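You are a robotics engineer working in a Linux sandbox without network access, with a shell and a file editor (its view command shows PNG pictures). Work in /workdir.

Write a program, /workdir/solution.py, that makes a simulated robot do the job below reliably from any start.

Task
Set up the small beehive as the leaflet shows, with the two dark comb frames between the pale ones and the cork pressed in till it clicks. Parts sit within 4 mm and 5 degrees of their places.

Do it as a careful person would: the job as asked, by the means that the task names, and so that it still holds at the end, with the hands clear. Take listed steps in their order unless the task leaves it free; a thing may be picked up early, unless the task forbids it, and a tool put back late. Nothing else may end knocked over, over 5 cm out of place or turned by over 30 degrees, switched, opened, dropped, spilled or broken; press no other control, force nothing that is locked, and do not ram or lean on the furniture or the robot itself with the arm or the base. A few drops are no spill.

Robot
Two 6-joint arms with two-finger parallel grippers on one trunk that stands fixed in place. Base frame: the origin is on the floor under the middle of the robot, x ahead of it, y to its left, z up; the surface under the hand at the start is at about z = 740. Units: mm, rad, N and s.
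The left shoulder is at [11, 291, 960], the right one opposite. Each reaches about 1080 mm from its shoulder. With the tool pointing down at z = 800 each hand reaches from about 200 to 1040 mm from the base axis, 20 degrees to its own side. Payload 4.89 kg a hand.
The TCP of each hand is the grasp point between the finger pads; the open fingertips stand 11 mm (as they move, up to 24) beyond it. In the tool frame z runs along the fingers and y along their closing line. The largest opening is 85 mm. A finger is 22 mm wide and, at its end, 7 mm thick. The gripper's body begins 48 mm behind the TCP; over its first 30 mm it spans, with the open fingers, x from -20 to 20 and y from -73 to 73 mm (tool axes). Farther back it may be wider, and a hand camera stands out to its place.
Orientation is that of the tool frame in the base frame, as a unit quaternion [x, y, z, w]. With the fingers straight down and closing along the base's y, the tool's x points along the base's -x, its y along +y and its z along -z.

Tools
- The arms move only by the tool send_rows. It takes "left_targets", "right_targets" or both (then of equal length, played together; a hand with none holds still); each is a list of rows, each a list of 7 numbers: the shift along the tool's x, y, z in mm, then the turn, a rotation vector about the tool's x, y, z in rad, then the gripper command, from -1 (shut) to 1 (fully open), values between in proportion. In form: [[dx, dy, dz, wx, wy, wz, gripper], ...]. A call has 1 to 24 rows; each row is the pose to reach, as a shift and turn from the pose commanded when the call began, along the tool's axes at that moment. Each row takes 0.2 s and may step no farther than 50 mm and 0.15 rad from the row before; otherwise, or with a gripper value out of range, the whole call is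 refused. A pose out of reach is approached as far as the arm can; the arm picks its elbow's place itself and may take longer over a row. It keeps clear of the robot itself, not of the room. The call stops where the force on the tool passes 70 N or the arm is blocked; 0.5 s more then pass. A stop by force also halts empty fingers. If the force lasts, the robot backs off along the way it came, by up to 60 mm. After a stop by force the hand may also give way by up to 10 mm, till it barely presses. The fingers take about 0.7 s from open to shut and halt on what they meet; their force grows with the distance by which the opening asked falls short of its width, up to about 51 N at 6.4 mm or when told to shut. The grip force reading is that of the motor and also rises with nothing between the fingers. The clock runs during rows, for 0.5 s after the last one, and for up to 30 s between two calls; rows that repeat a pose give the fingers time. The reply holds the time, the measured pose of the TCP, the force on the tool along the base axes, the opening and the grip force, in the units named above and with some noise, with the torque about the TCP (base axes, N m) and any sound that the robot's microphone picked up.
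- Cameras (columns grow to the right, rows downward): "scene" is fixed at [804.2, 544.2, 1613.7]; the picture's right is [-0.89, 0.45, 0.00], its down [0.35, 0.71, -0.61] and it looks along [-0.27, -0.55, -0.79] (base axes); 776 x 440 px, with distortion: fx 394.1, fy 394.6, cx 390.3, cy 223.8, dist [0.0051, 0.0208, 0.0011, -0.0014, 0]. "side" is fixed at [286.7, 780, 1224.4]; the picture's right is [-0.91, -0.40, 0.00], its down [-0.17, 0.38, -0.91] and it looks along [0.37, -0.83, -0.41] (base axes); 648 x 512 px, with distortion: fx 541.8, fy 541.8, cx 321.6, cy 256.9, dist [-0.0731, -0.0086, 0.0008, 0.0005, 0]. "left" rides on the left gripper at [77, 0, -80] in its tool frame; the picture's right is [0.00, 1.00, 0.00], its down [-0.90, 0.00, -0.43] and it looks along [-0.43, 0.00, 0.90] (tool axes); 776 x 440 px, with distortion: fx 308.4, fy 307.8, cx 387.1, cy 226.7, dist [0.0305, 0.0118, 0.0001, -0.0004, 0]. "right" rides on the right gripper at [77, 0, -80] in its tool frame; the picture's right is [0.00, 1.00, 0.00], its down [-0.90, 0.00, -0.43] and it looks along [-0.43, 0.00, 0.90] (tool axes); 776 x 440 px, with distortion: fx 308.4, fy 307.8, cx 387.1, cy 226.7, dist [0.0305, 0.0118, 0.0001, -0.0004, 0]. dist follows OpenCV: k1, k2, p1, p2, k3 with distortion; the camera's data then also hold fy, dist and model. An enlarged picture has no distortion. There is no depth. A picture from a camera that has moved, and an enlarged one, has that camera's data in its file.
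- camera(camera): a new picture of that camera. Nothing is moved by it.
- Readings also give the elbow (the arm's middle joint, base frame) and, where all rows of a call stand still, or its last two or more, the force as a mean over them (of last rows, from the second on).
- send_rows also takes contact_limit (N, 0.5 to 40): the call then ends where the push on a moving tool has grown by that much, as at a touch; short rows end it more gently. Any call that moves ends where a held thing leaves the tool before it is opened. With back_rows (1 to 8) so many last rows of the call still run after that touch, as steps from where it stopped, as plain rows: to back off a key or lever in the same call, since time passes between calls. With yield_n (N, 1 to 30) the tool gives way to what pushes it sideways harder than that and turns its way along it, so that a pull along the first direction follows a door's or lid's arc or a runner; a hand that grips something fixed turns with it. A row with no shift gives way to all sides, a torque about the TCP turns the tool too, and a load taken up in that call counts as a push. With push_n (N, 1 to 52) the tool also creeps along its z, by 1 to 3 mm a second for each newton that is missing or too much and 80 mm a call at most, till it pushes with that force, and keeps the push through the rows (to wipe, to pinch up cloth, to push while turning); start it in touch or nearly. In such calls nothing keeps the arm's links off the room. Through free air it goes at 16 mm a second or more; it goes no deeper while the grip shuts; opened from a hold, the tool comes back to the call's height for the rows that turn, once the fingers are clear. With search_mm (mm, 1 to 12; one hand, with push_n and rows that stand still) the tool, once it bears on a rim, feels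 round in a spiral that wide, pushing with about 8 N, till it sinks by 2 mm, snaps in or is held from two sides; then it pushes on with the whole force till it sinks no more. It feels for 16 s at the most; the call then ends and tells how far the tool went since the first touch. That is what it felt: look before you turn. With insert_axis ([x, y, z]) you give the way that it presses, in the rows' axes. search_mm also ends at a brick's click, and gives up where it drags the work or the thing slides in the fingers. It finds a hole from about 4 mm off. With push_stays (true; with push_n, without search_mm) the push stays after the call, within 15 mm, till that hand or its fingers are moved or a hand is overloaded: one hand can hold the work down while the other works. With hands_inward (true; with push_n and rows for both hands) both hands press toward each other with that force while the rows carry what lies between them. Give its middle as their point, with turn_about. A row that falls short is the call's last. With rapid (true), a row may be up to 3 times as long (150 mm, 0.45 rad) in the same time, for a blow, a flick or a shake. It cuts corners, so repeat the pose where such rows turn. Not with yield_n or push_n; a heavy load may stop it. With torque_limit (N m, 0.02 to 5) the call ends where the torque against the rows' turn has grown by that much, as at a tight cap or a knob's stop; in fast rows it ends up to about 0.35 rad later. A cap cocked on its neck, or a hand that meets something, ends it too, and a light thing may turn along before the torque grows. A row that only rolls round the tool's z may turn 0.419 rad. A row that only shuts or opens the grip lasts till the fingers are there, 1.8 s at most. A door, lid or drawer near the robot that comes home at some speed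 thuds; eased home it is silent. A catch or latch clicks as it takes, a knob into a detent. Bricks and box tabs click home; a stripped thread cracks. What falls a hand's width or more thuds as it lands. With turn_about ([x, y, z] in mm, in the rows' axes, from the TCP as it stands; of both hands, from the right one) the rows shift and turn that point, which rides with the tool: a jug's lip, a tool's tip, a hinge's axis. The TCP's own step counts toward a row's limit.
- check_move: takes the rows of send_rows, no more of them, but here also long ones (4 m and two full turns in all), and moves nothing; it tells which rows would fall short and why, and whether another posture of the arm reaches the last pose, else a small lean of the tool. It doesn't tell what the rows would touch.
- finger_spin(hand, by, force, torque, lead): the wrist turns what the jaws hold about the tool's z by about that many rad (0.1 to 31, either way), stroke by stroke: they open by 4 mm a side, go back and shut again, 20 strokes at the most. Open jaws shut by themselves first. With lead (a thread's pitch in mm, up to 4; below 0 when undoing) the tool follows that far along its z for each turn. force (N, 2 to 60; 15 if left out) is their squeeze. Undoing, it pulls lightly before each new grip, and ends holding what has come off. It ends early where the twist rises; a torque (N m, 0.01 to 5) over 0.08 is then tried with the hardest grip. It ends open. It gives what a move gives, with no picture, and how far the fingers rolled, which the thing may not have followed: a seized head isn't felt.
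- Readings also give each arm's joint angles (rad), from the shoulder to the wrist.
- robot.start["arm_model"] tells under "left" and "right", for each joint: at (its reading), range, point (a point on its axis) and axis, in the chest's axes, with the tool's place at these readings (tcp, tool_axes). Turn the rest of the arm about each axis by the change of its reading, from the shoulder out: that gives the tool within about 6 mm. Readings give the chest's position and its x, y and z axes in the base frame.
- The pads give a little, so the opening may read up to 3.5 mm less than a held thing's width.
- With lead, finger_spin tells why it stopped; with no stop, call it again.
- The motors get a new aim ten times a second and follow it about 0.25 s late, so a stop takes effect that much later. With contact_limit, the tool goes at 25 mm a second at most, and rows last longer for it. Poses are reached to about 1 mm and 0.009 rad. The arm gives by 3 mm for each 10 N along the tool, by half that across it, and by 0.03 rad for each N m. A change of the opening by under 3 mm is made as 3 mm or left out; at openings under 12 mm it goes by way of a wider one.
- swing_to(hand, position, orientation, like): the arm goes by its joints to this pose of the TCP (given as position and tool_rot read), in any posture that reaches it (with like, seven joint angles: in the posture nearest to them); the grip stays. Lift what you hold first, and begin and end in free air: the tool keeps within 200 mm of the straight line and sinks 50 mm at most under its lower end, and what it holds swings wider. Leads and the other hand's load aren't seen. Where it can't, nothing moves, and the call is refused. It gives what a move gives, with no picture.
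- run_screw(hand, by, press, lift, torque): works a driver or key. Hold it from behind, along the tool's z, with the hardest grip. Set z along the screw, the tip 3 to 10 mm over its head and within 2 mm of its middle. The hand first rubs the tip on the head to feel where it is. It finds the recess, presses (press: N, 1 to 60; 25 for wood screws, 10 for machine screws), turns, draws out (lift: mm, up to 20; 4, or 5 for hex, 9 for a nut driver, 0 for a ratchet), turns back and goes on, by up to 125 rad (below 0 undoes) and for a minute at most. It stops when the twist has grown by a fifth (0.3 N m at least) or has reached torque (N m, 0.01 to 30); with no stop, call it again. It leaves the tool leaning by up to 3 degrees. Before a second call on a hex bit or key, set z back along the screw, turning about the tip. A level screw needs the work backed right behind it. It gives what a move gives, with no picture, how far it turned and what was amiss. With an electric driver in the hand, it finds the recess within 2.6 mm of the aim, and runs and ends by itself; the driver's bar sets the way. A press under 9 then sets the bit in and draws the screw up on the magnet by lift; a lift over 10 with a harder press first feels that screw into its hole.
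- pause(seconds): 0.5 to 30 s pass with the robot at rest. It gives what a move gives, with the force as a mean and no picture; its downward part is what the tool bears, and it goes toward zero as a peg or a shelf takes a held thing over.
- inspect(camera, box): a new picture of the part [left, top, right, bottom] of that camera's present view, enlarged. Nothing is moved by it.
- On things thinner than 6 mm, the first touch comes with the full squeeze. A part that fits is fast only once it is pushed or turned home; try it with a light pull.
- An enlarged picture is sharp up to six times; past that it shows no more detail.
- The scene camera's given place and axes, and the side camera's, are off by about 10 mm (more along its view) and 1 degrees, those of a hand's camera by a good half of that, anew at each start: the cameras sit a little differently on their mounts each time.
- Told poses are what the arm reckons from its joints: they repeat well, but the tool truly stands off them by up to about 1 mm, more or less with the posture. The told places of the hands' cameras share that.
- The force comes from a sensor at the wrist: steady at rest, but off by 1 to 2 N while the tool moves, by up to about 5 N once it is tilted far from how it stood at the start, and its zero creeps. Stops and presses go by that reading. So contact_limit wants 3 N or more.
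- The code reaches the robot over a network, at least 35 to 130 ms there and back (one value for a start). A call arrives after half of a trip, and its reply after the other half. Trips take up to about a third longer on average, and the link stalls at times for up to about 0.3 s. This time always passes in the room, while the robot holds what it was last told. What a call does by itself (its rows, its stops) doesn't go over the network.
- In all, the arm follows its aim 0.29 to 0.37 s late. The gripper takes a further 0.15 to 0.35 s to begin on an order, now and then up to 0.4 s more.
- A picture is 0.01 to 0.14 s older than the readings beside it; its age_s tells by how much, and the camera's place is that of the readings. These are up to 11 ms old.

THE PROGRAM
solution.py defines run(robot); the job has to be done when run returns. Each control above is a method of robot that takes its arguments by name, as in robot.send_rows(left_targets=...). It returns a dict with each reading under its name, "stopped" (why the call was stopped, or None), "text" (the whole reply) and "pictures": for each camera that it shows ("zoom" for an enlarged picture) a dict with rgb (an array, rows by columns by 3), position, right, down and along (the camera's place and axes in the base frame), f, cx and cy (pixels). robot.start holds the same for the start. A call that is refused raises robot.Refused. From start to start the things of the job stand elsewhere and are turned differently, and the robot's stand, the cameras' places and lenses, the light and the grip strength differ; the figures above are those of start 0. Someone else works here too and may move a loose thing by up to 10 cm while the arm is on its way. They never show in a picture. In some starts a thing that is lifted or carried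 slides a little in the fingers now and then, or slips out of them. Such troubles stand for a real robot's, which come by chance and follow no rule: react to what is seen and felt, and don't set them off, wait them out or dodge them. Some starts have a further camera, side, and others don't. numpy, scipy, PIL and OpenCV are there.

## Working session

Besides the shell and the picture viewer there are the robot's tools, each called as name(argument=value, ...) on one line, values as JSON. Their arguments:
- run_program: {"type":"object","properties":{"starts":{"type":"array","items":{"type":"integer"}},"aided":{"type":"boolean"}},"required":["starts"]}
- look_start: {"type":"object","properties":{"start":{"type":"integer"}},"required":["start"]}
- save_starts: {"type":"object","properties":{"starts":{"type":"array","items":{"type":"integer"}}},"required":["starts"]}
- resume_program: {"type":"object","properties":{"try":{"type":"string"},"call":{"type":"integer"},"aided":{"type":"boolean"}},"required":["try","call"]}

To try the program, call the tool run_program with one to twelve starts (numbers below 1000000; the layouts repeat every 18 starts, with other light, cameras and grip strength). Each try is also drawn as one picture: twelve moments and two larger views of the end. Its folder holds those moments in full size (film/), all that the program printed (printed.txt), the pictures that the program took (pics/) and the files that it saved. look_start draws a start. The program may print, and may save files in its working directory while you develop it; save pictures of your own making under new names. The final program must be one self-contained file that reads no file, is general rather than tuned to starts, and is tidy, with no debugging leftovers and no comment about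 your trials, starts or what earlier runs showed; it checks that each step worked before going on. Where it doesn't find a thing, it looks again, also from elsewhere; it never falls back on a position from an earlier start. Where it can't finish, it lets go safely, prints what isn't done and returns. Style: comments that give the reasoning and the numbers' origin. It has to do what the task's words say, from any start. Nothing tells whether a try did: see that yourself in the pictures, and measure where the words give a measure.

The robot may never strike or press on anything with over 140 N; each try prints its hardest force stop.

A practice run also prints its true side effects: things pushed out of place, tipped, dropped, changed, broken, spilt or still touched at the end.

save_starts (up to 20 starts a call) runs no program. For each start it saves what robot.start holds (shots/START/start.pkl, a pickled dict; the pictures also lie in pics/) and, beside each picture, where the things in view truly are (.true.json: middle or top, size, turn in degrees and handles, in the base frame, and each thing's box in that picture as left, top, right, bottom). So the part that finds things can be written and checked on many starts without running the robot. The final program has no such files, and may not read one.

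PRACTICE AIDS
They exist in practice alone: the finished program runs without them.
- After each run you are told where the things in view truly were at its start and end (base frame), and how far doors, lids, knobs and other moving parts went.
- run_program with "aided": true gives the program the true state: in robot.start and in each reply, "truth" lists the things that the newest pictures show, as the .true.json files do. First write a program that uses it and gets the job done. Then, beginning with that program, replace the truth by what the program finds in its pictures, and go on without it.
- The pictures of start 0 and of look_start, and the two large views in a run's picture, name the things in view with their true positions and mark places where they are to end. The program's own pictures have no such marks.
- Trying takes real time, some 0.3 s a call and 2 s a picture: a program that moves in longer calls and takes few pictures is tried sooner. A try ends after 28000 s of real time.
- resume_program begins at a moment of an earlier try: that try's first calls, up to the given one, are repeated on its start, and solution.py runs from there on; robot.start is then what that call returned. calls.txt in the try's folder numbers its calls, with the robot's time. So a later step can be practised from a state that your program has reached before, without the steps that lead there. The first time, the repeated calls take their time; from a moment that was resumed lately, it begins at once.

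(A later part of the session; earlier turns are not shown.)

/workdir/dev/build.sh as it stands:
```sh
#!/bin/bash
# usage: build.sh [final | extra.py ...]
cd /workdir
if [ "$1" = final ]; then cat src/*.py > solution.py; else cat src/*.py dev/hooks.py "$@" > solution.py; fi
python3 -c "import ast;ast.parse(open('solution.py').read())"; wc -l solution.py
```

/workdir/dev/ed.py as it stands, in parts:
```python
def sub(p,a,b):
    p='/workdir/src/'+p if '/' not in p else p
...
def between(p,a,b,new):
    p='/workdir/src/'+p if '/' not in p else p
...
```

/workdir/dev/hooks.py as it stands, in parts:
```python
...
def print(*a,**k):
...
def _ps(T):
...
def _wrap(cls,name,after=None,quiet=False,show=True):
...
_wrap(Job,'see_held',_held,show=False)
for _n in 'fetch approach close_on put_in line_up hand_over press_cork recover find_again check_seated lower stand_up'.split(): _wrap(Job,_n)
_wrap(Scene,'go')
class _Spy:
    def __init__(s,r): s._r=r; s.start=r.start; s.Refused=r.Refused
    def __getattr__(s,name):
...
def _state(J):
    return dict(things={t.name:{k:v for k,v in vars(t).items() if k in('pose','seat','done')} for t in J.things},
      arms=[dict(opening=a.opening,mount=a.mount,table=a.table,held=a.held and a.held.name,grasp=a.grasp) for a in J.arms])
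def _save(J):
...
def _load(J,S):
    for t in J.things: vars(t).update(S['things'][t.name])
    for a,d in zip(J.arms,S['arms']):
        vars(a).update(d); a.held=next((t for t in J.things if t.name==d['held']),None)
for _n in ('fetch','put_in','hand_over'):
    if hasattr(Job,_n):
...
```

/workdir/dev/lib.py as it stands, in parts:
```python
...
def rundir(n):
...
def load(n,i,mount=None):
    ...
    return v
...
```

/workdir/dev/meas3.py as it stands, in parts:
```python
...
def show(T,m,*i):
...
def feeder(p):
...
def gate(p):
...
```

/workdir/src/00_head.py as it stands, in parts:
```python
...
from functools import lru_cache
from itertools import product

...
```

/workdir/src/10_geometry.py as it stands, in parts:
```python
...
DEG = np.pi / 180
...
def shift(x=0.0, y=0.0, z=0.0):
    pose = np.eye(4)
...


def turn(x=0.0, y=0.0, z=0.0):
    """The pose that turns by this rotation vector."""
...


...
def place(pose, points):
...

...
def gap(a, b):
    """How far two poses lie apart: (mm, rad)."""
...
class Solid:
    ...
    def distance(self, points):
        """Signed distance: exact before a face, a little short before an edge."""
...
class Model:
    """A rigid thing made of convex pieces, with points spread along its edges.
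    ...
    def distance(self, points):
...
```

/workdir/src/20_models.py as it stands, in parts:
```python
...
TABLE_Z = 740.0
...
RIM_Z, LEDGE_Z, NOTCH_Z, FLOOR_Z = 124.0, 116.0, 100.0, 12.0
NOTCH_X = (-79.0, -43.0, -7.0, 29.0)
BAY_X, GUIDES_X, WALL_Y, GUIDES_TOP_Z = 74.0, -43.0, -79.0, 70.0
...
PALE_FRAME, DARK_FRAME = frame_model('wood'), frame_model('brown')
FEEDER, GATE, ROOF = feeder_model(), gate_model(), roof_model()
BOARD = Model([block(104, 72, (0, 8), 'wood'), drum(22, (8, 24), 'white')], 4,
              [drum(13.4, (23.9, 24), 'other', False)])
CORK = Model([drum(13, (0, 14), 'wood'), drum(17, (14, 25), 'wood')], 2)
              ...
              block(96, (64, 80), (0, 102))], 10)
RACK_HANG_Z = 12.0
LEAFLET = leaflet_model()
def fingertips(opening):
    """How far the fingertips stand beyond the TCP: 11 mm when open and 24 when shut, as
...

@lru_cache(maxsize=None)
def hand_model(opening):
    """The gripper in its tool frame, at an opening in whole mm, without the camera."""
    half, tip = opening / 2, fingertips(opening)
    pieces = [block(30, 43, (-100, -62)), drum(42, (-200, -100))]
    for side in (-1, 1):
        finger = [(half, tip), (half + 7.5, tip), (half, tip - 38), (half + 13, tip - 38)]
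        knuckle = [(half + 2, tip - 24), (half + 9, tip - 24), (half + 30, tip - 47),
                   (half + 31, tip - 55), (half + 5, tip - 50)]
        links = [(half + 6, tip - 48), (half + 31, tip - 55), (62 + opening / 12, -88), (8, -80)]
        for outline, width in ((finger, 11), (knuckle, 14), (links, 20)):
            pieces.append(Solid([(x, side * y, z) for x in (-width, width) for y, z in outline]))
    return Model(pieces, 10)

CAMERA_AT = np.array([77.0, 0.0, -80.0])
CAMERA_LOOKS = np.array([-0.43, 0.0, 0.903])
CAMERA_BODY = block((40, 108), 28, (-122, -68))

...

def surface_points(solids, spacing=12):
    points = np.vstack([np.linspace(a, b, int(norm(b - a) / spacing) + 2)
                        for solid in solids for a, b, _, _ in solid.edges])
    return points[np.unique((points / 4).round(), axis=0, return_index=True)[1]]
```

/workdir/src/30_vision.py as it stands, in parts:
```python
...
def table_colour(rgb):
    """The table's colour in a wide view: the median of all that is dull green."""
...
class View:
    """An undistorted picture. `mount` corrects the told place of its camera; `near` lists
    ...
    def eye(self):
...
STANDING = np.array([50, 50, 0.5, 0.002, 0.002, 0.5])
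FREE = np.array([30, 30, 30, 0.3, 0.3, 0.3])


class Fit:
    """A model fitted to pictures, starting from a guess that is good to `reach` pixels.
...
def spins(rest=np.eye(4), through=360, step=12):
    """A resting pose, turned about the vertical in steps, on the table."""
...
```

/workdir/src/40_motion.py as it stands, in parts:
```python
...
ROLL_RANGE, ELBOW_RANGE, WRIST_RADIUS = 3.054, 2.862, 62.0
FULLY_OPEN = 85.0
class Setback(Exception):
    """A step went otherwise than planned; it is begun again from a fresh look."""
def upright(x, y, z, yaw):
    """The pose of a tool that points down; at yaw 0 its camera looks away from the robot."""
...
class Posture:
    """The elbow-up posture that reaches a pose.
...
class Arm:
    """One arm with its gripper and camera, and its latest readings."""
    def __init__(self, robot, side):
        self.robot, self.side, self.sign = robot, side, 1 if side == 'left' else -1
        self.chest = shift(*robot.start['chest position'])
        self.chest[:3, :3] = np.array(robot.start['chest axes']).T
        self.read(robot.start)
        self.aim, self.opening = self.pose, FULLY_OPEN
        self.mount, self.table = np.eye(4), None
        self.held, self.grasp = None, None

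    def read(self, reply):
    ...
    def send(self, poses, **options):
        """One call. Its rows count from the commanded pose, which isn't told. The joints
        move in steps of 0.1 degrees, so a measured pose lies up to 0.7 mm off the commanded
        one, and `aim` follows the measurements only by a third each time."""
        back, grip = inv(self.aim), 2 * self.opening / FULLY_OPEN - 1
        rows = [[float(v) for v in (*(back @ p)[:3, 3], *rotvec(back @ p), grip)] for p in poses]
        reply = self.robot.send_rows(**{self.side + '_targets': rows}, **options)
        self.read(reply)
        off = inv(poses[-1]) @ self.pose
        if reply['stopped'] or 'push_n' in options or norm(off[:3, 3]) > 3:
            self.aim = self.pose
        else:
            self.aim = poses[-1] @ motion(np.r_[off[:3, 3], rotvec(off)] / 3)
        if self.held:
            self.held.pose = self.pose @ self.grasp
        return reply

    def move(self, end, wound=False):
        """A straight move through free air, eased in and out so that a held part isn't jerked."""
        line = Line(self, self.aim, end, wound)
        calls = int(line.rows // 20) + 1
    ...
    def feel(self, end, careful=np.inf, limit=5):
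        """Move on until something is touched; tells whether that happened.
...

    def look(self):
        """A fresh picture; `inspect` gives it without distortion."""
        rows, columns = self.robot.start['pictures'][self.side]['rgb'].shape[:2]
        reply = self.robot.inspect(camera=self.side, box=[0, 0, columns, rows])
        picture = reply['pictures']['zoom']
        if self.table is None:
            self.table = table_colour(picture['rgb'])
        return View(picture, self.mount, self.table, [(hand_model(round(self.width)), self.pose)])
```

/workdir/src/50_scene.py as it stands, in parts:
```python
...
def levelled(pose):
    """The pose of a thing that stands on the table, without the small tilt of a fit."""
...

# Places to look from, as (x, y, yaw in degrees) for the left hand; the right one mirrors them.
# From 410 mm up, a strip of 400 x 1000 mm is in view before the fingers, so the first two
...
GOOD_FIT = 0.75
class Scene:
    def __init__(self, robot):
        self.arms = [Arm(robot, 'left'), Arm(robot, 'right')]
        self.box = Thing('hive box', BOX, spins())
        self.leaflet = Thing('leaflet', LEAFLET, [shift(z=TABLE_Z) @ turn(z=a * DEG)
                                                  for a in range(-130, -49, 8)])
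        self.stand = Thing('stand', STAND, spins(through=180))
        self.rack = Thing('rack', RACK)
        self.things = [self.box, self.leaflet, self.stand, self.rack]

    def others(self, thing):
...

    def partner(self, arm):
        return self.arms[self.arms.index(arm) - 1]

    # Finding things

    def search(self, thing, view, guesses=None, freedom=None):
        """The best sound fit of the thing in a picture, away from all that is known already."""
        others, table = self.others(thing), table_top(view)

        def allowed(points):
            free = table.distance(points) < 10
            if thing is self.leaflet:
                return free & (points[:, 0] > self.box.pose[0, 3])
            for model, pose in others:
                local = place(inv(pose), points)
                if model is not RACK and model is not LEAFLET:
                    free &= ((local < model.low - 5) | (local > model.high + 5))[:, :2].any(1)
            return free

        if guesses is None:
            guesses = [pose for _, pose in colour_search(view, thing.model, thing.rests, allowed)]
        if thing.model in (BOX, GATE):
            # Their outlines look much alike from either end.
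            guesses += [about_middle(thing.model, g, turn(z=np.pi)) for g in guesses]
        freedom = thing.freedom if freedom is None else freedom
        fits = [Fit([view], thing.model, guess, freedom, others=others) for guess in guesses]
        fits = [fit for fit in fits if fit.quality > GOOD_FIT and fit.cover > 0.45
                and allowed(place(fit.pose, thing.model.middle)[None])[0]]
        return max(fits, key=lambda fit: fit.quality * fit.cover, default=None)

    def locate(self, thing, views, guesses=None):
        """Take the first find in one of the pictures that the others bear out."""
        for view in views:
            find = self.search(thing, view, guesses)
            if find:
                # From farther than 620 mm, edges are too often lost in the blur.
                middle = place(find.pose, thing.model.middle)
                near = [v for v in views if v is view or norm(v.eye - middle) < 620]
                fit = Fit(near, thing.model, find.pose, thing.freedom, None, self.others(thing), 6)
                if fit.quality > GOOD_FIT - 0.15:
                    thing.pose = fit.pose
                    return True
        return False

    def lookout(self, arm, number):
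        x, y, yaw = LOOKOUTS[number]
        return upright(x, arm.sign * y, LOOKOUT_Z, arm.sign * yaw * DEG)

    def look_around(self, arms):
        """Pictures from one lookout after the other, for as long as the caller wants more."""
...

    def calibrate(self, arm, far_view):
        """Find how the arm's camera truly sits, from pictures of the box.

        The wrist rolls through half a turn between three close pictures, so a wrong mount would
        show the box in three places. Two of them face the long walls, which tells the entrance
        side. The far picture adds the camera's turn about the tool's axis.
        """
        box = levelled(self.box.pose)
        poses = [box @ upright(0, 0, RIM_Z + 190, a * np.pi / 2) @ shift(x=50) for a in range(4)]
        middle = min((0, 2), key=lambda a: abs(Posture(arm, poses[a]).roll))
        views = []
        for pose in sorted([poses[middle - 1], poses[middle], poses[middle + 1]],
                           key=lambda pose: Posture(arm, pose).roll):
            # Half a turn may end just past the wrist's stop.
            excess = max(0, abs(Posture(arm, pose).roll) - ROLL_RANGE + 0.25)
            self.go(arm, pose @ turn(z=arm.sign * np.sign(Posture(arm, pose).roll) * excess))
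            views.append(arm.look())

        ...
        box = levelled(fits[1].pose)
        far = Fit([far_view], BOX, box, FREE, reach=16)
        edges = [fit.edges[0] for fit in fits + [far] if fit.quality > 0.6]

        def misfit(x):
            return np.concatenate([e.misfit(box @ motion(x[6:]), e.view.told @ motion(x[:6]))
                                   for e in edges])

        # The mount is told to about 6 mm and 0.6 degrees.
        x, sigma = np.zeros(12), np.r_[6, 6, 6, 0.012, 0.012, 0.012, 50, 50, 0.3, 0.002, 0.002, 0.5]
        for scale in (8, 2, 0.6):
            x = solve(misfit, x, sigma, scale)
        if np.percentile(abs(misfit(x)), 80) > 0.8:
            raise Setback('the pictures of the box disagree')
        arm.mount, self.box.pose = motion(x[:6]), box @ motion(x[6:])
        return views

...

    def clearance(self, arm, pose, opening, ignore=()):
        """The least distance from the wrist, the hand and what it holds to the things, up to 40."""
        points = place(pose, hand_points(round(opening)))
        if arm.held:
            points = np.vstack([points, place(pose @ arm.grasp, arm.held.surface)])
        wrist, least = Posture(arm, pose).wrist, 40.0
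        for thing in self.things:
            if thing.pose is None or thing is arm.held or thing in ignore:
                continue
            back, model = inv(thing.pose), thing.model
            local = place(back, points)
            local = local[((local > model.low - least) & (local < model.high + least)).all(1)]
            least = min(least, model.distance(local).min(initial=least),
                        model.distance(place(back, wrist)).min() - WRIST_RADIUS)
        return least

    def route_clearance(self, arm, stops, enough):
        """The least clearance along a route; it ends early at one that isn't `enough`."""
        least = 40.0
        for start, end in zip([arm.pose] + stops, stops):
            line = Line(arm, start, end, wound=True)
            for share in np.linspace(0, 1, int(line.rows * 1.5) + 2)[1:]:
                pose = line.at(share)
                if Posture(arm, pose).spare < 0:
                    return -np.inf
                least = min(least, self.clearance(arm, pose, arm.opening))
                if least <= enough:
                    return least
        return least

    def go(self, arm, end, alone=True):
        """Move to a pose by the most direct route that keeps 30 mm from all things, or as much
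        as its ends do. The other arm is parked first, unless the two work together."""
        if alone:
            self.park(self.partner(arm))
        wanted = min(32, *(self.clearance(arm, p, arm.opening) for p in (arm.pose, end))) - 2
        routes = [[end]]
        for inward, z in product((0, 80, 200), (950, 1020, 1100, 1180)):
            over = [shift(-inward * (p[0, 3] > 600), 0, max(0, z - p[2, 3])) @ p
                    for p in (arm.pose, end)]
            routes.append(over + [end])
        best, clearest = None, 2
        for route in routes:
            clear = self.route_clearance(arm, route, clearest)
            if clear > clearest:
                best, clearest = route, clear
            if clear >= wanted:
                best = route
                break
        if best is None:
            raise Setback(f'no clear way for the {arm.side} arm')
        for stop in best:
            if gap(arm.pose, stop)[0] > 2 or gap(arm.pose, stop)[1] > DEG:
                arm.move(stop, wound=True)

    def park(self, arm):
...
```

View /workdir/pics/a.png

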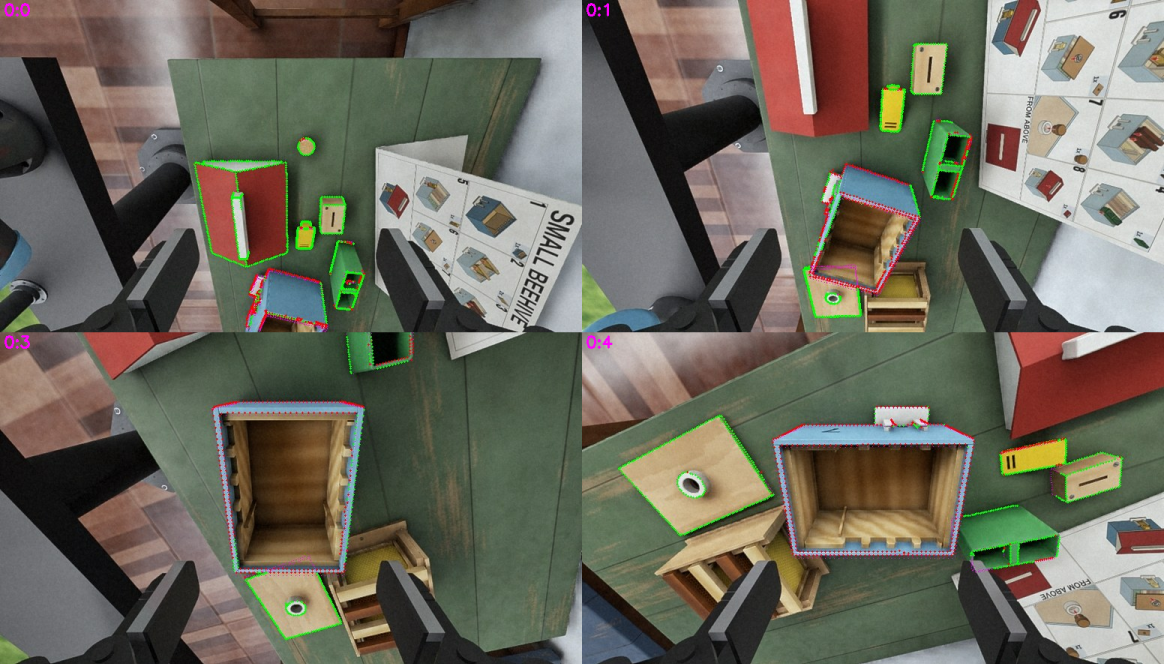

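```bash
cd /workdir && cat > /tmp/e.py <<'E'
exec(open('dev/ed.py').read())
sub('00_head.py','from itertools import product','from itertools import chain, combinations, islice, product')
# --- models
between('20_models.py','@lru_cache(maxsize=None)\ndef hand_points','def surface_points','''@lru_cache(maxsize=None)
def whole_hand(opening):
    """The gripper with its camera, for reckoning clearances."""
    return Model(hand_model(opening).solids + [CAMERA_BODY], 10)


@lru_cache(maxsize=None)
def hand_points(opening):
    return surface_points(whole_hand(opening).solids)


''')
sub('20_models.py','''CAMERA_AT = np.array([77.0, 0.0, -80.0])
CAMERA_LOOKS = np.array([-0.43, 0.0, 0.903])
''','')
sub('20_models.py','RACK_HANG_Z = 12.0','RACK_HANG_Z, RACK_PITCH = 12.0, 50.0')
# --- vision
sub('30_vision.py','''FREE = np.array([30, 30, 30, 0.3, 0.3, 0.3])
''','''NEARBY = np.array([1.5, 1.5, 0.5, 0.002, 0.002, 0.01])
FREE = np.array([30, 30, 30, 0.3, 0.3, 0.3])
''')
# --- motion
sub('40_motion.py','''        self.held, self.grasp = None, None
''','''        self.held, self.grasp, self.held_width = None, None, None
''')
sub('40_motion.py','''        if self.held:
            self.held.pose = self.pose @ self.grasp
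        return reply
''','''        if self.held:
            self.held.pose = self.pose @ self.grasp
            if self.width < self.held_width - 5:
                lost, self.held = self.held, None
                raise Setback(f'the {lost.name} slipped out of the fingers')
        return reply
''')
between('40_motion.py','    def look(self):',None,'''    def take(self, thing, width):
        self.grip(0)
        # The pads give by up to 3.5 mm.
        if not -4.5 < self.width - width < 1.5:
            raise Setback(f'the grip on the {thing.name} is {self.width:.0f} mm wide')
        self.held, self.grasp, self.held_width = thing, inv(self.pose) @ thing.pose, self.width

    def release(self):
        """Open by 3 mm a side, for which there is room between the frames."""
        self.held = None
        self.grip(self.width + 7)

    def back_off(self, distance):
        self.move(self.pose @ shift(z=-distance))

    def look(self):
        """A fresh picture; `inspect` gives it without distortion."""
        rows, columns = self.robot.start['pictures'][self.side]['rgb'].shape[:2]
        reply = self.robot.inspect(camera=self.side, box=[0, 0, columns, rows])
        picture = reply['pictures']['zoom']
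        if self.table is None:
            self.table = table_colour(picture['rgb'])
        hands = [(hand_model(round(arm.width)), arm.pose) for arm in (self, self.partner)]
        return View(picture, self.mount, self.table, hands)


''')
sub('40_motion.py','''        self.mount, self.table = np.eye(4), None
''','''        self.partner, self.mount, self.table = None, np.eye(4), None
''')
# --- scene
sub('50_scene.py','''        self.arms = [Arm(robot, 'left'), Arm(robot, 'right')]
''','''        self.arms = left, right = Arm(robot, 'left'), Arm(robot, 'right')
        left.partner, right.partner = right, left
''')
sub('50_scene.py','''    def partner(self, arm):
        return self.arms[self.arms.index(arm) - 1]

''','')
sub('50_scene.py','self.park(self.partner(arm))','self.park(arm.partner)')
sub('50_scene.py','''        fits = [fit for fit in fits if fit.quality > GOOD_FIT and fit.cover > 0.45
''','''        # The leaflet's foot is a mere strip, which slides along itself unless both ends show.
        cover = 0.7 if thing is self.leaflet else 0.45
        fits = [fit for fit in fits if fit.quality > GOOD_FIT and fit.cover > cover
''')
between('50_scene.py','    def locate(','    def lookout(','''    def finds(self, thing, views, guesses=None):
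        """The thing's fits in several pictures, best first."""
        fits = filter(None, (self.search(thing, view, guesses) for view in views))
        return sorted(fits, key=lambda fit: -fit.quality * fit.cover)

    def locate(self, thing, views):
        """Take the best find in one of the pictures that the others bear out."""
        for find in self.finds(thing, views):
            # From farther than 620 mm, edges are too often lost in the blur.
            middle = place(find.pose, thing.model.middle)
            near = [v for v in views if v is find.edges[0].view or norm(v.eye - middle) < 620]
            fit = Fit(near, thing.model, find.pose, thing.freedom, None, self.others(thing), 6)
            if fit.quality > GOOD_FIT - 0.15:
                thing.pose = fit.pose
                return True
        return False

    def refit(self, thing, view, freedom=None, about=None, reaches=(6, 10, 24)):
        """Update a known pose from a picture. It reaches farther only while the fit is in
        doubt, since a far reach can land on a neighbour's edge."""
        freedom = thing.freedom if freedom is None else freedom
        best = None
        for reach in reaches:
            fit = Fit([view], thing.model, thing.pose, freedom, about, self.others(thing), reach)
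            if fit.support >= 20 and fit.quality > (best.quality + 0.03 if best else GOOD_FIT):
                best = fit
                if fit.quality > 0.9:
                    break
        if best:
            thing.pose = best.pose
        return best is not None

''')
sub('50_scene.py','''    def calibrate(self''','''    def look_down_on(self, spot, yaws):
        """Pictures of a spot (a level pose) from above, by the handiest empty hand first."""
        options = [(arm, over(spot, yaw)) for arm, yaw in product(self.arms, yaws) if not arm.held]
        rated = [(self.rate(arm, [pose], pose, FULLY_OPEN), arm, pose) for arm, pose in options]
        for score, arm, pose in sorted(rated, key=lambda option: -option[0]):
            if score > -np.inf:
                arm.opening = FULLY_OPEN
                self.go(arm, pose)
                yield arm.look()

    def calibrate(self''')
sub('50_scene.py','''        poses = [box @ upright(0, 0, RIM_Z + 190, a * np.pi / 2) @ shift(x=50) for a in range(4)]
''','''        poses = [over(box @ shift(z=RIM_Z), a * np.pi / 2) for a in range(4)]
''')
sub('50_scene.py','''# Places to look from''','''def over(spot, yaw):
    """The tool's pose that has a spot in the middle of its picture, clear of the fingers."""
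    return spot @ upright(0, 0, 190, yaw) @ shift(x=50)


# Places to look from''')
sub('50_scene.py','''        # The mount is told to about 6 mm and 0.6 degrees.
        x, sigma = np.zeros(12), np.r_[6, 6, 6, 0.012, 0.012, 0.012, 50, 50, 0.3, 0.002, 0.002, 0.5]
''','''        # The mount is told to about 6 mm, 10 mm along its view, and 0.6 degrees.
        x, sigma = np.zeros(12), np.r_[6, 6, 10, [0.012] * 3, 50, 50, 0.3, 0.002, 0.002, 0.5]
''')
between('50_scene.py','    def clearance(','    def route_clearance(','''    def clearance(self, arm, pose, opening, ignore=()):
        """The least distance from the wrist, the hand and what it holds to the things and to
        the other hand, up to 40 mm. Either arm may be in `ignore`, like a thing."""
        points = place(pose, hand_points(round(opening)))
        if arm.held and arm.held not in ignore:
            points = np.vstack([points, place(pose @ arm.grasp, arm.held.surface)])
        obstacles = [(t.model, t.pose) for t in self.things
                     if t.pose is not None and t is not arm.held and t not in ignore]
        if arm.partner not in ignore:
            obstacles.append((whole_hand(round(arm.partner.width)), arm.partner.pose))
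        wrist, least = Posture(arm, pose).wrist, 40.0
        for model, at in obstacles:
            back = inv(at)
            local = place(back, points)
            local = local[((local > model.low - least) & (local < model.high + least)).all(1)]
            least = min(least, model.distance(local).min(initial=least),
                        model.distance(place(back, wrist)).min() - WRIST_RADIUS)
        return least

    def rate(self, arm, poses, tight=None, opening=None, ignore=()):
        """How well an arm suits these poses: 0.35 rad to its limits and 15 mm round the hand
        at the `tight` pose are plenty; beyond that, less winding and reaching is better."""
        postures = [Posture(arm, pose) for pose in poses]
        spare = min(p.spare for p in postures)
        if spare < 0.08:
            return -np.inf
        clear = 15 if tight is None else self.clearance(arm, tight, opening, [arm.partner, *ignore])
        effort = sum(abs(p.roll) + p.wrist[0, 1] * -arm.sign / 300 for p in postures) / len(poses)
        return -np.inf if clear < 1 else min(spare / 0.35, 1) + min(clear / 15, 1) - 0.1 * effort

''')
open('src/50_scene.py','a').write('\n\n')
E
python3 /tmp/e.py
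cat > src/55_parts.py <<'E'
# ---------------------------------------------------------------------------
# The parts: how each is gripped, and where it goes.
# ---------------------------------------------------------------------------

class Grip:
    """A way to hold a part where it is `width` wide.

    The fingertips end at `tip` (part frame). The tool points down the part's z, turned by `yaw`
    and then swung by `swing` about the part's x. The fingers come with `room` mm on each side.
    `drawback` counts against the grip when one is chosen.
    """

    def __init__(self, tip, width, yaw, swing=0.0, room=9.0, drawback=0.0):
        self.pose = (shift(*tip) @ turn(x=swing) @ upright(0, 0, 0, yaw)
                     @ shift(z=-fingertips(width)))
        self.width, self.opening, self.drawback = width, width + 2 * room, drawback


class Part(Thing):
    """A thing to be built in.

    It is put in with one of `grips`, at one of its `seats` (box frame), which are alike but for
    a turn. `first_grips` serve to pick it up and pass it to the other hand where it doesn't lie
    the right way for those. It is lined up at each of `checks`, heights above the seat that lie
    a few mm over an edge on which it could catch. A part that hides the box is first held
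    `aside` (tool axes). The fingertips go no lower than `finger_floor` (box frame).
    """

    def __init__(self, name, model, rests, grips, seat, checks, turns=2, first_grips=(),
                 aside=((0, 0, 0),), finger_floor=0.0):
        super().__init__(name, model, rests)
        self.grips, self.first_grips, self.checks = grips, first_grips, checks
        self.aside, self.finger_floor = aside, finger_floor
        self.seats = [seat @ turn(z=2 * np.pi * k / turns) for k in range(turns)]
        self.seat, self.home, self.done = None, None, False


ALONG_X, ALONG_Y = (-np.pi / 2, np.pi / 2), (0, np.pi)  # the yaws that close along these axes


def frame_part(name, model, notch_x):
    # Only 7 mm lie between the first notch's frame and the liner, too little for a finger:
    # that frame is let go when the fingertips are 1 mm over the liner, and sinks the last bit.
    cramped, seat_z = notch_x == NOTCH_X[0], NOTCH_Z - 80
    return Part(name, model, spins(shift(z=RACK_HANG_Z), 180, 10),
                [Grip((0, 0, 84 if cramped else 81), 22, yaw) for yaw in ALONG_X],
                shift(notch_x, 0, seat_z), (RIM_Z - seat_z + 8, RIM_Z - NOTCH_Z + 3),
                finger_floor=LEDGE_Z + 1 if cramped else 0)


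def gate_part():
    # It lies on its knob, 74.5 degrees from upright, so only its back can be got at, and that
    # has to go against the box: one hand picks it up by the edges, the other takes the knob.
    lying = 74.5 * DEG
    by_edges = [Grip((0, -4 - depth, z), 40, yaw, lean * DEG - lying, room,
                     (7 - depth + 9 - room + abs(z - 40) / 4 + abs(lean) / 5) / 40)
                for depth, z, yaw, lean, room
                in product((7, 4), (30, 36, 42), ALONG_X, (0, -15, 15, -28, 28), (9, 4))]
    # The hand leans away from the wall. Its camera sees the guides only from the knob's side.
    by_knob = [Grip((0, -17, 71), 20, yaw, 12 * DEG, drawback=drawback)
               for yaw, drawback in zip(ALONG_X, (0, 1))]
    return Part('gate', GATE, spins(shift(y=42, z=3.5) @ turn(x=lying)), by_knob,
                shift(GUIDES_X, WALL_Y - 0.4, FLOOR_Z), (GUIDES_TOP_Z - FLOOR_Z + 4,), 1, by_edges)


def parts():
    """The parts in the leaflet's order."""
    return [
        frame_part('first pale frame', PALE_FRAME, NOTCH_X[0]),
        frame_part('second pale frame', PALE_FRAME, NOTCH_X[3]),
        frame_part('first dark frame', DARK_FRAME, NOTCH_X[1]),
        frame_part('second dark frame', DARK_FRAME, NOTCH_X[2]),
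        Part('feeder', FEEDER, spins(through=180), [Grip((0, 0, 83), 12, yaw) for yaw in ALONG_Y],
             shift(BAY_X, 0, FLOOR_Z), (RIM_Z - FLOOR_Z + 10, LEDGE_Z - FLOOR_Z + 3)),
        gate_part(),
        # Gripped along its length, the board lets the camera look past its edge at the rim.
        Part('crown board', BOARD, spins(through=180),
             [Grip((0, 0, 10), 44, yaw) for yaw in ALONG_X],
             shift(z=LEDGE_Z), (RIM_Z - LEDGE_Z + 4,), aside=[(-25, 0, -50)]),
        Part('cork', CORK, spins(through=1), [Grip((0, 0, 16), 34, k * np.pi / 4) for k in range(8)],
             shift(z=LEDGE_Z + 24 - 14), (18,), turns=8),
        Part('roof', ROOF, spins(through=180), [Grip((0, 0, 74), 18, yaw) for yaw in ALONG_Y],
             shift(z=104), (28,), aside=[(0, -190, -20), (0, 190, -20)]),
    ]


E
cat > src/60_task.py <<'E'
# ---------------------------------------------------------------------------
# The job.
# ---------------------------------------------------------------------------

# How freely a held part may sit, along the tool's axes: the pads fix its y and two of its
# turns, but it may slide along them and swing about the closing line.
IN_HAND = np.array([8, 0.7, 8, 0.006, 0.15, 0.01])
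# A part is first looked at from this far back, where the fingers don't hide it.
STAND_OFF = 110.0
# The hands meet here: in the middle, in easy reach of both, and well above all things.
MEETING = (520.0, 0.0, 1010.0)
# Where a part catches, it is tried again so far aside (box axes); the play is 1 mm.
NUDGES = ((0, 0), (0, 0), (0, 1), (0, -1), (1, 0), (-1, 0))
ATTEMPTS = 5


def best_of(options, trouble):
    """The option, given as (score, ...), with the highest score."""
    score, *best = max(options, key=lambda option: option[0], default=[-np.inf])
    if score == -np.inf:
        raise Setback(trouble)
    return best


def meetings(giver, first, second):
    """Poses of a part at which the two hands on it form a V, each on its own side."""
    a, b = -first.pose[:3, 2], -second.pose[:3, 2]
    up, across = (a + b) / norm(a + b), giver.sign * (a - b) / norm(a - b)
    attitude = np.eye(4)
    attitude[:3, :3] = np.cross(across, up), across, up
    return [shift(*MEETING) @ turn(z=yaw * DEG) @ turn(x=tilt * DEG) @ attitude
            @ shift(*-second.pose[:3, 3]) for yaw, tilt in product((0, -30, 30), (0, -15, 15))]


class Job(Scene):
    def __init__(self, robot):
        super().__init__(robot)
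        self.parts = parts()
        self.things += self.parts
        self.pale, self.dark, self.frames = self.parts[:2], self.parts[2:4], self.parts[:4]
        self.feeder, self.gate, self.board, self.cork, self.roof = self.parts[4:]

    # Taking stock

    def survey(self):
        views = []
        for arm in self.arms:
            own = []
            for view in self.look_around([arm]):
                own.append(view)
                # Before the calibration the table may seem 8 mm and half a degree off.
                fit = self.search(self.box, view, freedom=np.array([50, 50, 8, 0.01, 0.01, 0.5]))
                if fit and len(own) > 1:
                    self.box.pose = fit.pose
                    own += self.calibrate(arm, view)
                    break
            for view in own:
                view.pose = view.told @ arm.mount
            views += own
        more = self.look_around(self.arms)
        while self.take_stock(views):
            views = [next(more)]

    def take_stock(self, views):
        """Find what is still missing in these pictures; returns what stays missing."""
        # The large and plain things come first, as they may hide or mimic the others.
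        for thing in (self.roof, self.feeder, self.leaflet, self.rack, self.board, self.gate,
                      self.stand, self.cork):
            if thing.pose is None:
                self.find_rack(views) if thing is self.rack else self.locate(thing, views)
        return [thing for thing in self.things if thing.pose is None]

    def find_rack(self, views):
        """The frames are hard to tell from the rack's wood but from straight above. A dark one
        shows where to look."""
        for find in self.finds(self.dark[0], views)[:3]:
            spot = levelled(find.pose) @ shift(z=RACK_HANG_Z + DARK_FRAME.high[2])
            for view in islice(self.look_down_on(spot, ALONG_X), 2):
                if self.read_rack(view, find.pose):
                    return

    def read_rack(self, view, dark_guess):
        """Find the four slots in a row, about a dark frame, that hold two frames of each kind."""
        dark = max((Fit([view], DARK_FRAME, dark_guess, STANDING, reach=r) for r in (6, 10, 24)),
                   key=lambda fit: fit.quality)
        slots = {k: dark.pose @ shift(RACK_PITCH * k) for k in range(-3, 4)}
        quality = {(k, model): Fit([view], model, slots[k], NEARBY, reach=4).quality
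                   for k, model in product(slots, (PALE_FRAME, DARK_FRAME))}
        rows = [[*pale, *(k for k in row if k not in pale)]
                for row in (range(first, first + 4) for first in range(-3, 1))
                for pale in combinations(row, 2)]

        def worst(row):
            return min(quality[k, frame.model] for k, frame in zip(row, self.frames))

        row = max(rows, key=worst)
        print({k: (round(quality[k, PALE_FRAME], 2), round(quality[k, DARK_FRAME], 2)) for k in slots}, row)
        if dark.quality < GOOD_FIT or worst(row) < 0.55:
            return False
        for k, frame in zip(row, self.frames):
            frame.pose = slots[k]
        self.rack.pose = levelled(dark.pose @ shift(RACK_PITCH * np.mean(row)))
        return True

    def see_box(self, view, freedom=STANDING, reaches=(6, 10, 24)):
        """Measure the box anew; what is built in goes with it."""
        seen = self.refit(self.box, view, freedom, None, reaches)
        for part in self.parts:
            if part.done:
                part.pose = self.box.pose @ part.seat
        return seen

    # Planning

    def takings(self, part, grips):
        """The ways to pick a part up where it lies, as (score, arm, grip), best first."""
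        options = []
        for arm, grip in product(self.arms, grips):
            pick = part.pose @ grip.pose
            # The arm is true to about 1 mm, so the fingertips stay 2 mm over the table.
            if pick[2, 2] < -0.5 and place(pick, hand_points(grip.width))[:, 2].min() > TABLE_Z + 2:
                poses = [pick, pick @ shift(z=-STAND_OFF)]
                score = self.rate(arm, poses, pick, grip.opening, [part]) - grip.drawback
                options.append((score, arm, grip))
        return sorted((o for o in options if o[0] > -np.inf), key=lambda option: -option[0])

    def putting(self, part, arm, grip):
        """The seat that suits this arm and grip best, as (score, seat)."""
        options = []
        for seat in part.seats:
            put = self.box.pose @ seat @ grip.pose
            above = shift(z=part.checks[0] + 30) @ put
            options.append((self.rate(arm, [put, above], above, grip.width, [part]), seat))
        return max(options, key=lambda option: option[0])

    def passings(self, part, giver, first):
        """The ways to pass a part on, as (score, the other hand's grip, the part's pose)."""
        options, taker = [], giver.partner
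        for second in part.grips:
            fingers = place(inv(first.pose) @ second.pose, hand_points(round(second.opening)))
            clear = whole_hand(round(first.width + 7)).distance(fingers).min()
            score = self.putting(part, taker, second)[0] - second.drawback + min(clear / 15, 1)
            for pose in meetings(giver, first, second) if clear > 5 and score > -np.inf else ():
                taking = [pose @ second.pose @ shift(z=-back) for back in (0, STAND_OFF)]
                options.append((score + self.rate(giver, [pose @ first.pose])
                                + self.rate(taker, taking), second, pose))
        return options

    def plan(self, part):
        """The arm and the grip to pick a part up with, that suit the whole way best."""
        options = [(score + self.putting(part, arm, grip)[0], arm, grip)
                   for score, arm, grip in self.takings(part, part.grips)]
        if not any(score > -np.inf for score, _, _ in options):
            takings = self.takings(part, part.first_grips)
            for hand in self.arms:
                for score, arm, grip in [taking for taking in takings if taking[1] is hand][:16]:
                    options += [(score + way[0], arm, grip) for way in self.passings(part, arm, grip)]
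        return best_of(options, f'no arm can take the {part.name} as it lies')

    # Fetching

    def close_in(self, arm, part, grip, freedom=None):
        """Grip a part, after a look from afar and one from close by."""
        arm.opening = grip.opening
        for back in (STAND_OFF, 35):
            pose = part.pose @ grip.pose @ shift(z=-back)
            self.go(arm, pose, alone=not arm.partner.held) if back == STAND_OFF else arm.move(pose)
            if not self.refit(part, arm.look(), freedom):
                raise Setback(f'the {part.name} is not where it was')
        arm.move(part.pose @ grip.pose @ shift(z=-28))
        if arm.feel(part.pose @ grip.pose, careful=0, limit=6):
            raise Setback(f'the fingers met something beside the {part.name}')
        arm.take(part, grip.width)
        arm.used = grip

    def fetch(self, part):
        arm, grip = self.plan(part)
        self.close_in(arm, part, grip)
        part.home = part.pose
        # A frame has to come out of the rack, the rest only off the table.
        arm.move(shift(z=125 if part in self.frames else 50) @ arm.pose)
        self.see_held(arm, arm.look())
        return arm

    def hand_over(self, giver):
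        part, taker = giver.held, giver.partner
        grip, pose = best_of(self.passings(part, giver, giver.used),
                             f'the {part.name} cannot be passed on')
        self.go(giver, pose @ inv(giver.grasp))
        self.see_held(giver, giver.look())
        # The two arms agree to about 1 mm and a degree.
        self.close_in(taker, part, grip, np.array([3, 3, 3, 0.03, 0.03, 0.03]))
        giver.held = None
        giver.grip(giver.used.width + 12)
        giver.back_off(STAND_OFF)
        self.see_held(taker, taker.look())
        return taker

    def see_held(self, arm, view):
        """Measure how the part sits in the fingers."""
        part, freedom = arm.held, IN_HAND.copy()
        if part is self.board:
            freedom[5] = 0.1  # its collar is round
        if not self.refit(part, view, freedom, arm.pose):
            raise Setback(f'the {part.name} does not sit in the fingers as it did')
        arm.grasp = inv(arm.pose) @ part.pose

    # Building in

    def goal(self, arm, height, nudge=(0, 0)):
        """The tool's pose that holds its part this high over the seat."""
        return self.box.pose @ shift(*nudge, height) @ arm.held.seat @ inv(arm.grasp)

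    def height(self, part):
        return (inv(self.box.pose @ part.seat) @ part.pose)[2, 3]

    def bring(self, arm):
        """Carry the part to the box, and make sure that this stands where it did."""
        part = arm.held
        part.seat = self.putting(part, arm, arm.used)[1]
        poses = [self.goal(arm, part.checks[0] + 30) @ shift(*aside) for aside in part.aside]
        self.go(arm, max(poses, key=lambda pose: self.rate(arm, [pose], pose, arm.width)))
        view = arm.look()
        self.see_held(arm, view)
        self.box.pose = levelled(self.box.pose)
        if not self.see_box(view):
            raise Setback('the box is not where it was')

    def line_up(self, arm, height, nudge):
        """Hold the part over its seat; part and box are measured in the same picture, so
        the errors of the camera's and the arm's place drop out."""
        for _ in range(3):
            arm.move(self.goal(arm, height, nudge))
            view = arm.look()
            self.see_held(arm, view)
            self.see_box(view, NEARBY, [4])
            off, askew = gap(arm.held.pose, self.goal(arm, height, nudge) @ arm.grasp)
            if off < 2 and askew < 1 * DEG:
                return

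    def lower(self, arm, check, below):
        """Take the part from one height down to the next, or, if that is 0, onto its seat."""
        part = arm.held
        for nudge in NUDGES:
            self.line_up(arm, check, nudge)
            tips = place(inv(self.box.pose) @ self.goal(arm, 0), (0, 0, fingertips(arm.width)))
            # It is aimed 4 mm under the seat, so that the touch tells when it is there.
            lowest = max(below or -4, part.finger_floor - tips[2])
            if part is self.roof: lowest = -30
            touched = arm.feel(self.goal(arm, lowest, nudge), careful=12)
            print('   lowered', part.name, touched, round(self.height(part), 1), 'lowest', round(lowest, 1))
            if part is self.cork or part is self.roof: return
            if not touched or self.height(part) < max(lowest, 0) + 2.5:
                return
        raise Setback(f'the {part.name} catches {self.height(part):.0f} mm above its seat')

    def press_cork(self, arm):
        reply = arm.send([arm.aim] * 3, push_n=48, search_mm=3)
        print(reply['text'], reply.keys(), self.height(self.cork))
        self.see_held(arm, arm.look())

    def put_in(self, arm):
        part = arm.held
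        self.bring(arm)
        if len(part.aside) > 1:
            self.go(arm, self.goal(arm, part.checks[0] + 30))
        for check, below in zip(part.checks, (*part.checks[1:], 0)):
            self.lower(arm, check, below)
        if part is self.cork:
            self.press_cork(arm)
        arm.release()
        arm.back_off(STAND_OFF)
        self.check_seated(part, arm.look())

    def check_seated(self, part, view):
        self.see_box(view, NEARBY, [4])
        seat = self.box.pose @ part.seat
        fit = Fit([view], part.model, seat, np.array([3, 3, 5, 0.03, 0.03, 0.03]), None,
                  self.others(part), 4)
        print('   SEATED', part.name, round(fit.quality, 2), _ps(inv(seat) @ fit.pose))
        part.pose, part.done = seat, True

    def build_in(self, part):
        arm = self.fetch(part)
        if arm.used not in part.grips:
            arm = self.hand_over(arm)
        self.put_in(arm)


def run(robot):
    job = Job(robot)
    job.survey()
    for part in job.parts:
        job.build_in(part)
    for arm in job.arms:
        job.park(arm)
E
python3 - <<'E'
exec(open('/workdir/dev/ed.py').read())
sub('40_motion.py','self.held, self.grasp, self.held_width = None, None, None','self.held, self.grasp, self.held_width, self.used = None, None, None, None')
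p='/workdir/dev/hooks.py'
sub(p,"'fetch approach close_on put_in line_up hand_over press_cork recover find_again check_seated lower stand_up'","'fetch close_in put_in bring line_up hand_over press_cork recover find_again check_seated lower find_rack put_back'")
sub(p,"if k in('pose','seat','done')}","if k in('pose','seat','done','home')}")
sub(p,"grasp=a.grasp) for a in J.arms])","grasp=a.grasp,held_width=a.held_width,used=(a.held.grips+list(a.held.first_grips)).index(a.used) if a.held and a.used else None) for a in J.arms])")
sub(p,"a.held=next((t for t in J.things if t.name==d['held']),None)","a.held=next((t for t in J.things if t.name==d['held']),None)\n        a.used=(a.held.grips+list(a.held.first_grips))[d['used']] if a.held else None")
sub(p,"_wrap(Scene,'go')","_wrap(Scene,'go')\n_wrap(Job,'read_rack',quiet=True)\n_wrap(Job,'plan',lambda s,r,p:print('   plan',r[0].side,_ps(r[1].pose),r[1].opening,r[1].drawback),show=False)")
E
cat > dev/t4.py <<'E'
exec(open('/workdir/dev/lib.py').read())
for s in (0,1,2,3,4,5,6,7,10,11,12):
    S=pickle.load(open(glob.glob(rundir(f'8:{s}')+'/state*')[0],'rb'))
    J=Job(FakeRobot)
    for t in J.things: vars(t).update(S['things'][t.name])
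    J.feeder.pose=None
    t0=time.time()
    tk=J.takings(J.gate,J.gate.first_grips)
    try:
        arm,g=J.plan(J.gate)
        pick=J.gate.pose@g.pose
        sc,g2,pose=max(J.passings(J.gate,arm,g),key=lambda o:o[0])
        print(s,len(tk),f'{time.time()-t0:.1f}s',arm.side,'open',g.opening,'draw',g.drawback,'lean',round(np.arccos(-pick[2,2])/DEG),'clear',round(J.clearance(arm,pick,g.opening,[J.gate,arm.partner]),1),'spare',round(Posture(arm,pick).spare,2),'cam up' if g.pose[2,0]>0 else 'cam down','| second',g2.drawback,'spares',round(Posture(arm,pose@g.pose).spare,2),round(Posture(arm.partner,pose@g2.pose).spare,2),round(Posture(arm.partner,J.box.pose@J.gate.seats[0]@g2.pose).spare,2),(pose@g.pose)[:3,2],(pose@g2.pose)[:3,2])
    except Setback as e: print(s,len(tk),e)
print(J.gate.grips[0].pose)
E
python3 dev/t4.py
```

```text
0 64 0.9s left open 48 draw 0.1375 lean 0 clear 11.5 spare 0.84 cam down | second 0 spares 0.47 0.44 0.6 [ 0.24 -0.41 -0.88] [-0.43  0.74 -0.53]
1 62 0.5s left open 58 draw 0.0125 lean 0 clear 40.0 spare 0.57 cam down | second 0 spares 0.47 0.44 1.23 [ 0.24 -0.41 -0.88] [-0.43  0.74 -0.53]
2 8 0.3s left open 58 draw 0.175 lean 15 clear 28.0 spare 0.48 cam down | second 0 spares 0.56 0.54 0.82 [ 0.18 -0.31 -0.94] [-0.39  0.67 -0.63]
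3 44 0.9s left open 58 draw 0.1375 lean 0 clear 40.0 spare 0.37 cam up | second 0 spares 0.63 0.38 0.56 [ 0.   -0.47 -0.88] [-0.    0.85 -0.53]
4 44 0.5s left open 48 draw 0.2125 lean 0 clear 10.2 spare 1.07 cam down | second 0 spares 0.47 0.44 0.95 [ 0.24 -0.41 -0.88] [-0.43  0.74 -0.53]
5 88 0.8s left open 58 draw 0.0125 lean 0 clear 28.9 spare 0.92 cam down | second 0 spares 0.47 0.44 0.67 [ 0.24 -0.41 -0.88] [-0.43  0.74 -0.53]
6 28 0.9s left open 58 draw 0.1375 lean 0 clear 34.2 spare 0.43 cam up | second 0 spares 0.63 0.38 1.18 [ 0.   -0.47 -0.88] [-0.    0.85 -0.53]
7 51 0.6s left open 58 draw 0.175 lean 15 clear 22.0 spare 0.31 cam down | second 0 spares 0.56 0.54 0.96 [ 0.18 -0.31 -0.94] [-0.39  0.67 -0.63]
10 18 0.4s left open 48 draw 0.1375 lean 0 clear 9.3 spare 0.64 cam down | second 0 spares 0.47 0.44 0.97 [ 0.24 -0.41 -0.88] [-0.43  0.74 -0.53]
11 84 1.0s right open 58 draw 0.0125 lean 0 clear 17.3 spare 0.81 cam down | second 0 spares 0.47 0.44 1.17 [ 0.24  0.41 -0.88] [-0.43 -0.74 -0.53]
12 24 1.0s left open 58 draw 0.0875 lean 15 clear 2.6 spare 0.89 cam down | second 0 spares 0.58 0.54 0.56 [ 0.18 -0.31 -0.94] [-0.39  0.67 -0.63]
[[ -0.     1.     0.    -0.  ]
 [  0.98   0.     0.21 -22.06]
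 [  0.21   0.    -0.98  94.79]
 [  0.     0.     0.     1.  ]]
```

```bash
cd /workdir && sed -i 's/for yaw, drawback in zip(ALONG_X, (0, 1))\]/for yaw, drawback in zip(ALONG_X, (1, 0))]/' src/55_parts.py && python3 dev/t4.py | cut -c1-170 && dev/build.sh
```

```text
0 64 1.1s left open 48 draw 0.1375 lean 0 clear 11.5 spare 0.84 cam up | second 0 spares 0.47 0.62 0.6 [-0.43 -0.74 -0.53] [ 0.24  0.41 -0.88]
1 62 0.6s left open 58 draw 0.0125 lean 0 clear 40.0 spare 0.57 cam down | second 1 spares 0.47 0.44 1.23 [ 0.24 -0.41 -0.88] [-0.43  0.74 -0.53]
2 8 0.2s left open 58 draw 0.175 lean 15 clear 28.0 spare 0.48 cam down | second 0 spares 0.57 0.67 0.82 [-0.   -0.58 -0.81] [ 0.    0.58 -0.81]
3 44 0.6s left open 58 draw 0.0125 lean 0 clear 40.0 spare 0.35 cam up | second 0 spares 0.47 0.62 0.56 [-0.43 -0.74 -0.53] [ 0.24  0.41 -0.88]
4 44 0.3s left open 48 draw 0.2125 lean 0 clear 10.2 spare 1.07 cam up | second 0 spares 0.48 0.62 0.95 [-0.43 -0.74 -0.53] [ 0.24  0.41 -0.88]
5 88 0.5s right open 58 draw 0.0125 lean 0 clear 28.9 spare 1.11 cam up | second 0 spares 0.48 0.62 0.43 [-0.43  0.74 -0.53] [ 0.24 -0.41 -0.88]
6 28 0.5s left open 58 draw 0.0125 lean 0 clear 40.0 spare 0.4 cam up | second 0 spares 0.47 0.62 0.89 [-0.43 -0.74 -0.53] [ 0.24  0.41 -0.88]
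7 51 0.4s left open 58 draw 0.175 lean 15 clear 22.0 spare 0.31 cam down | second 0 spares 0.57 0.67 0.96 [-0.   -0.58 -0.81] [ 0.    0.58 -0.81]
10 18 0.2s left open 48 draw 0.1375 lean 0 clear 9.3 spare 0.64 cam down | second 1 spares 0.47 0.44 0.97 [ 0.24 -0.41 -0.88] [-0.43  0.74 -0.53]
11 84 0.6s right open 58 draw 0.0125 lean 0 clear 17.3 spare 1.17 cam up | second 0 spares 0.48 0.62 0.94 [-0.43  0.74 -0.53] [ 0.24 -0.41 -0.88]
12 24 0.6s right open 58 draw 0.0875 lean 15 clear 2.6 spare 0.96 cam up | second 0 spares 0.56 0.72 0.44 [-0.39  0.67 -0.63] [ 0.18 -0.31 -0.94]
[[ -0.     1.     0.    -0.  ]
 [  0.98   0.     0.21 -22.06]
 [  0.21   0.    -0.98  94.79]
 [  0.     0.     0.     1.  ]]
1501 solution.py
```

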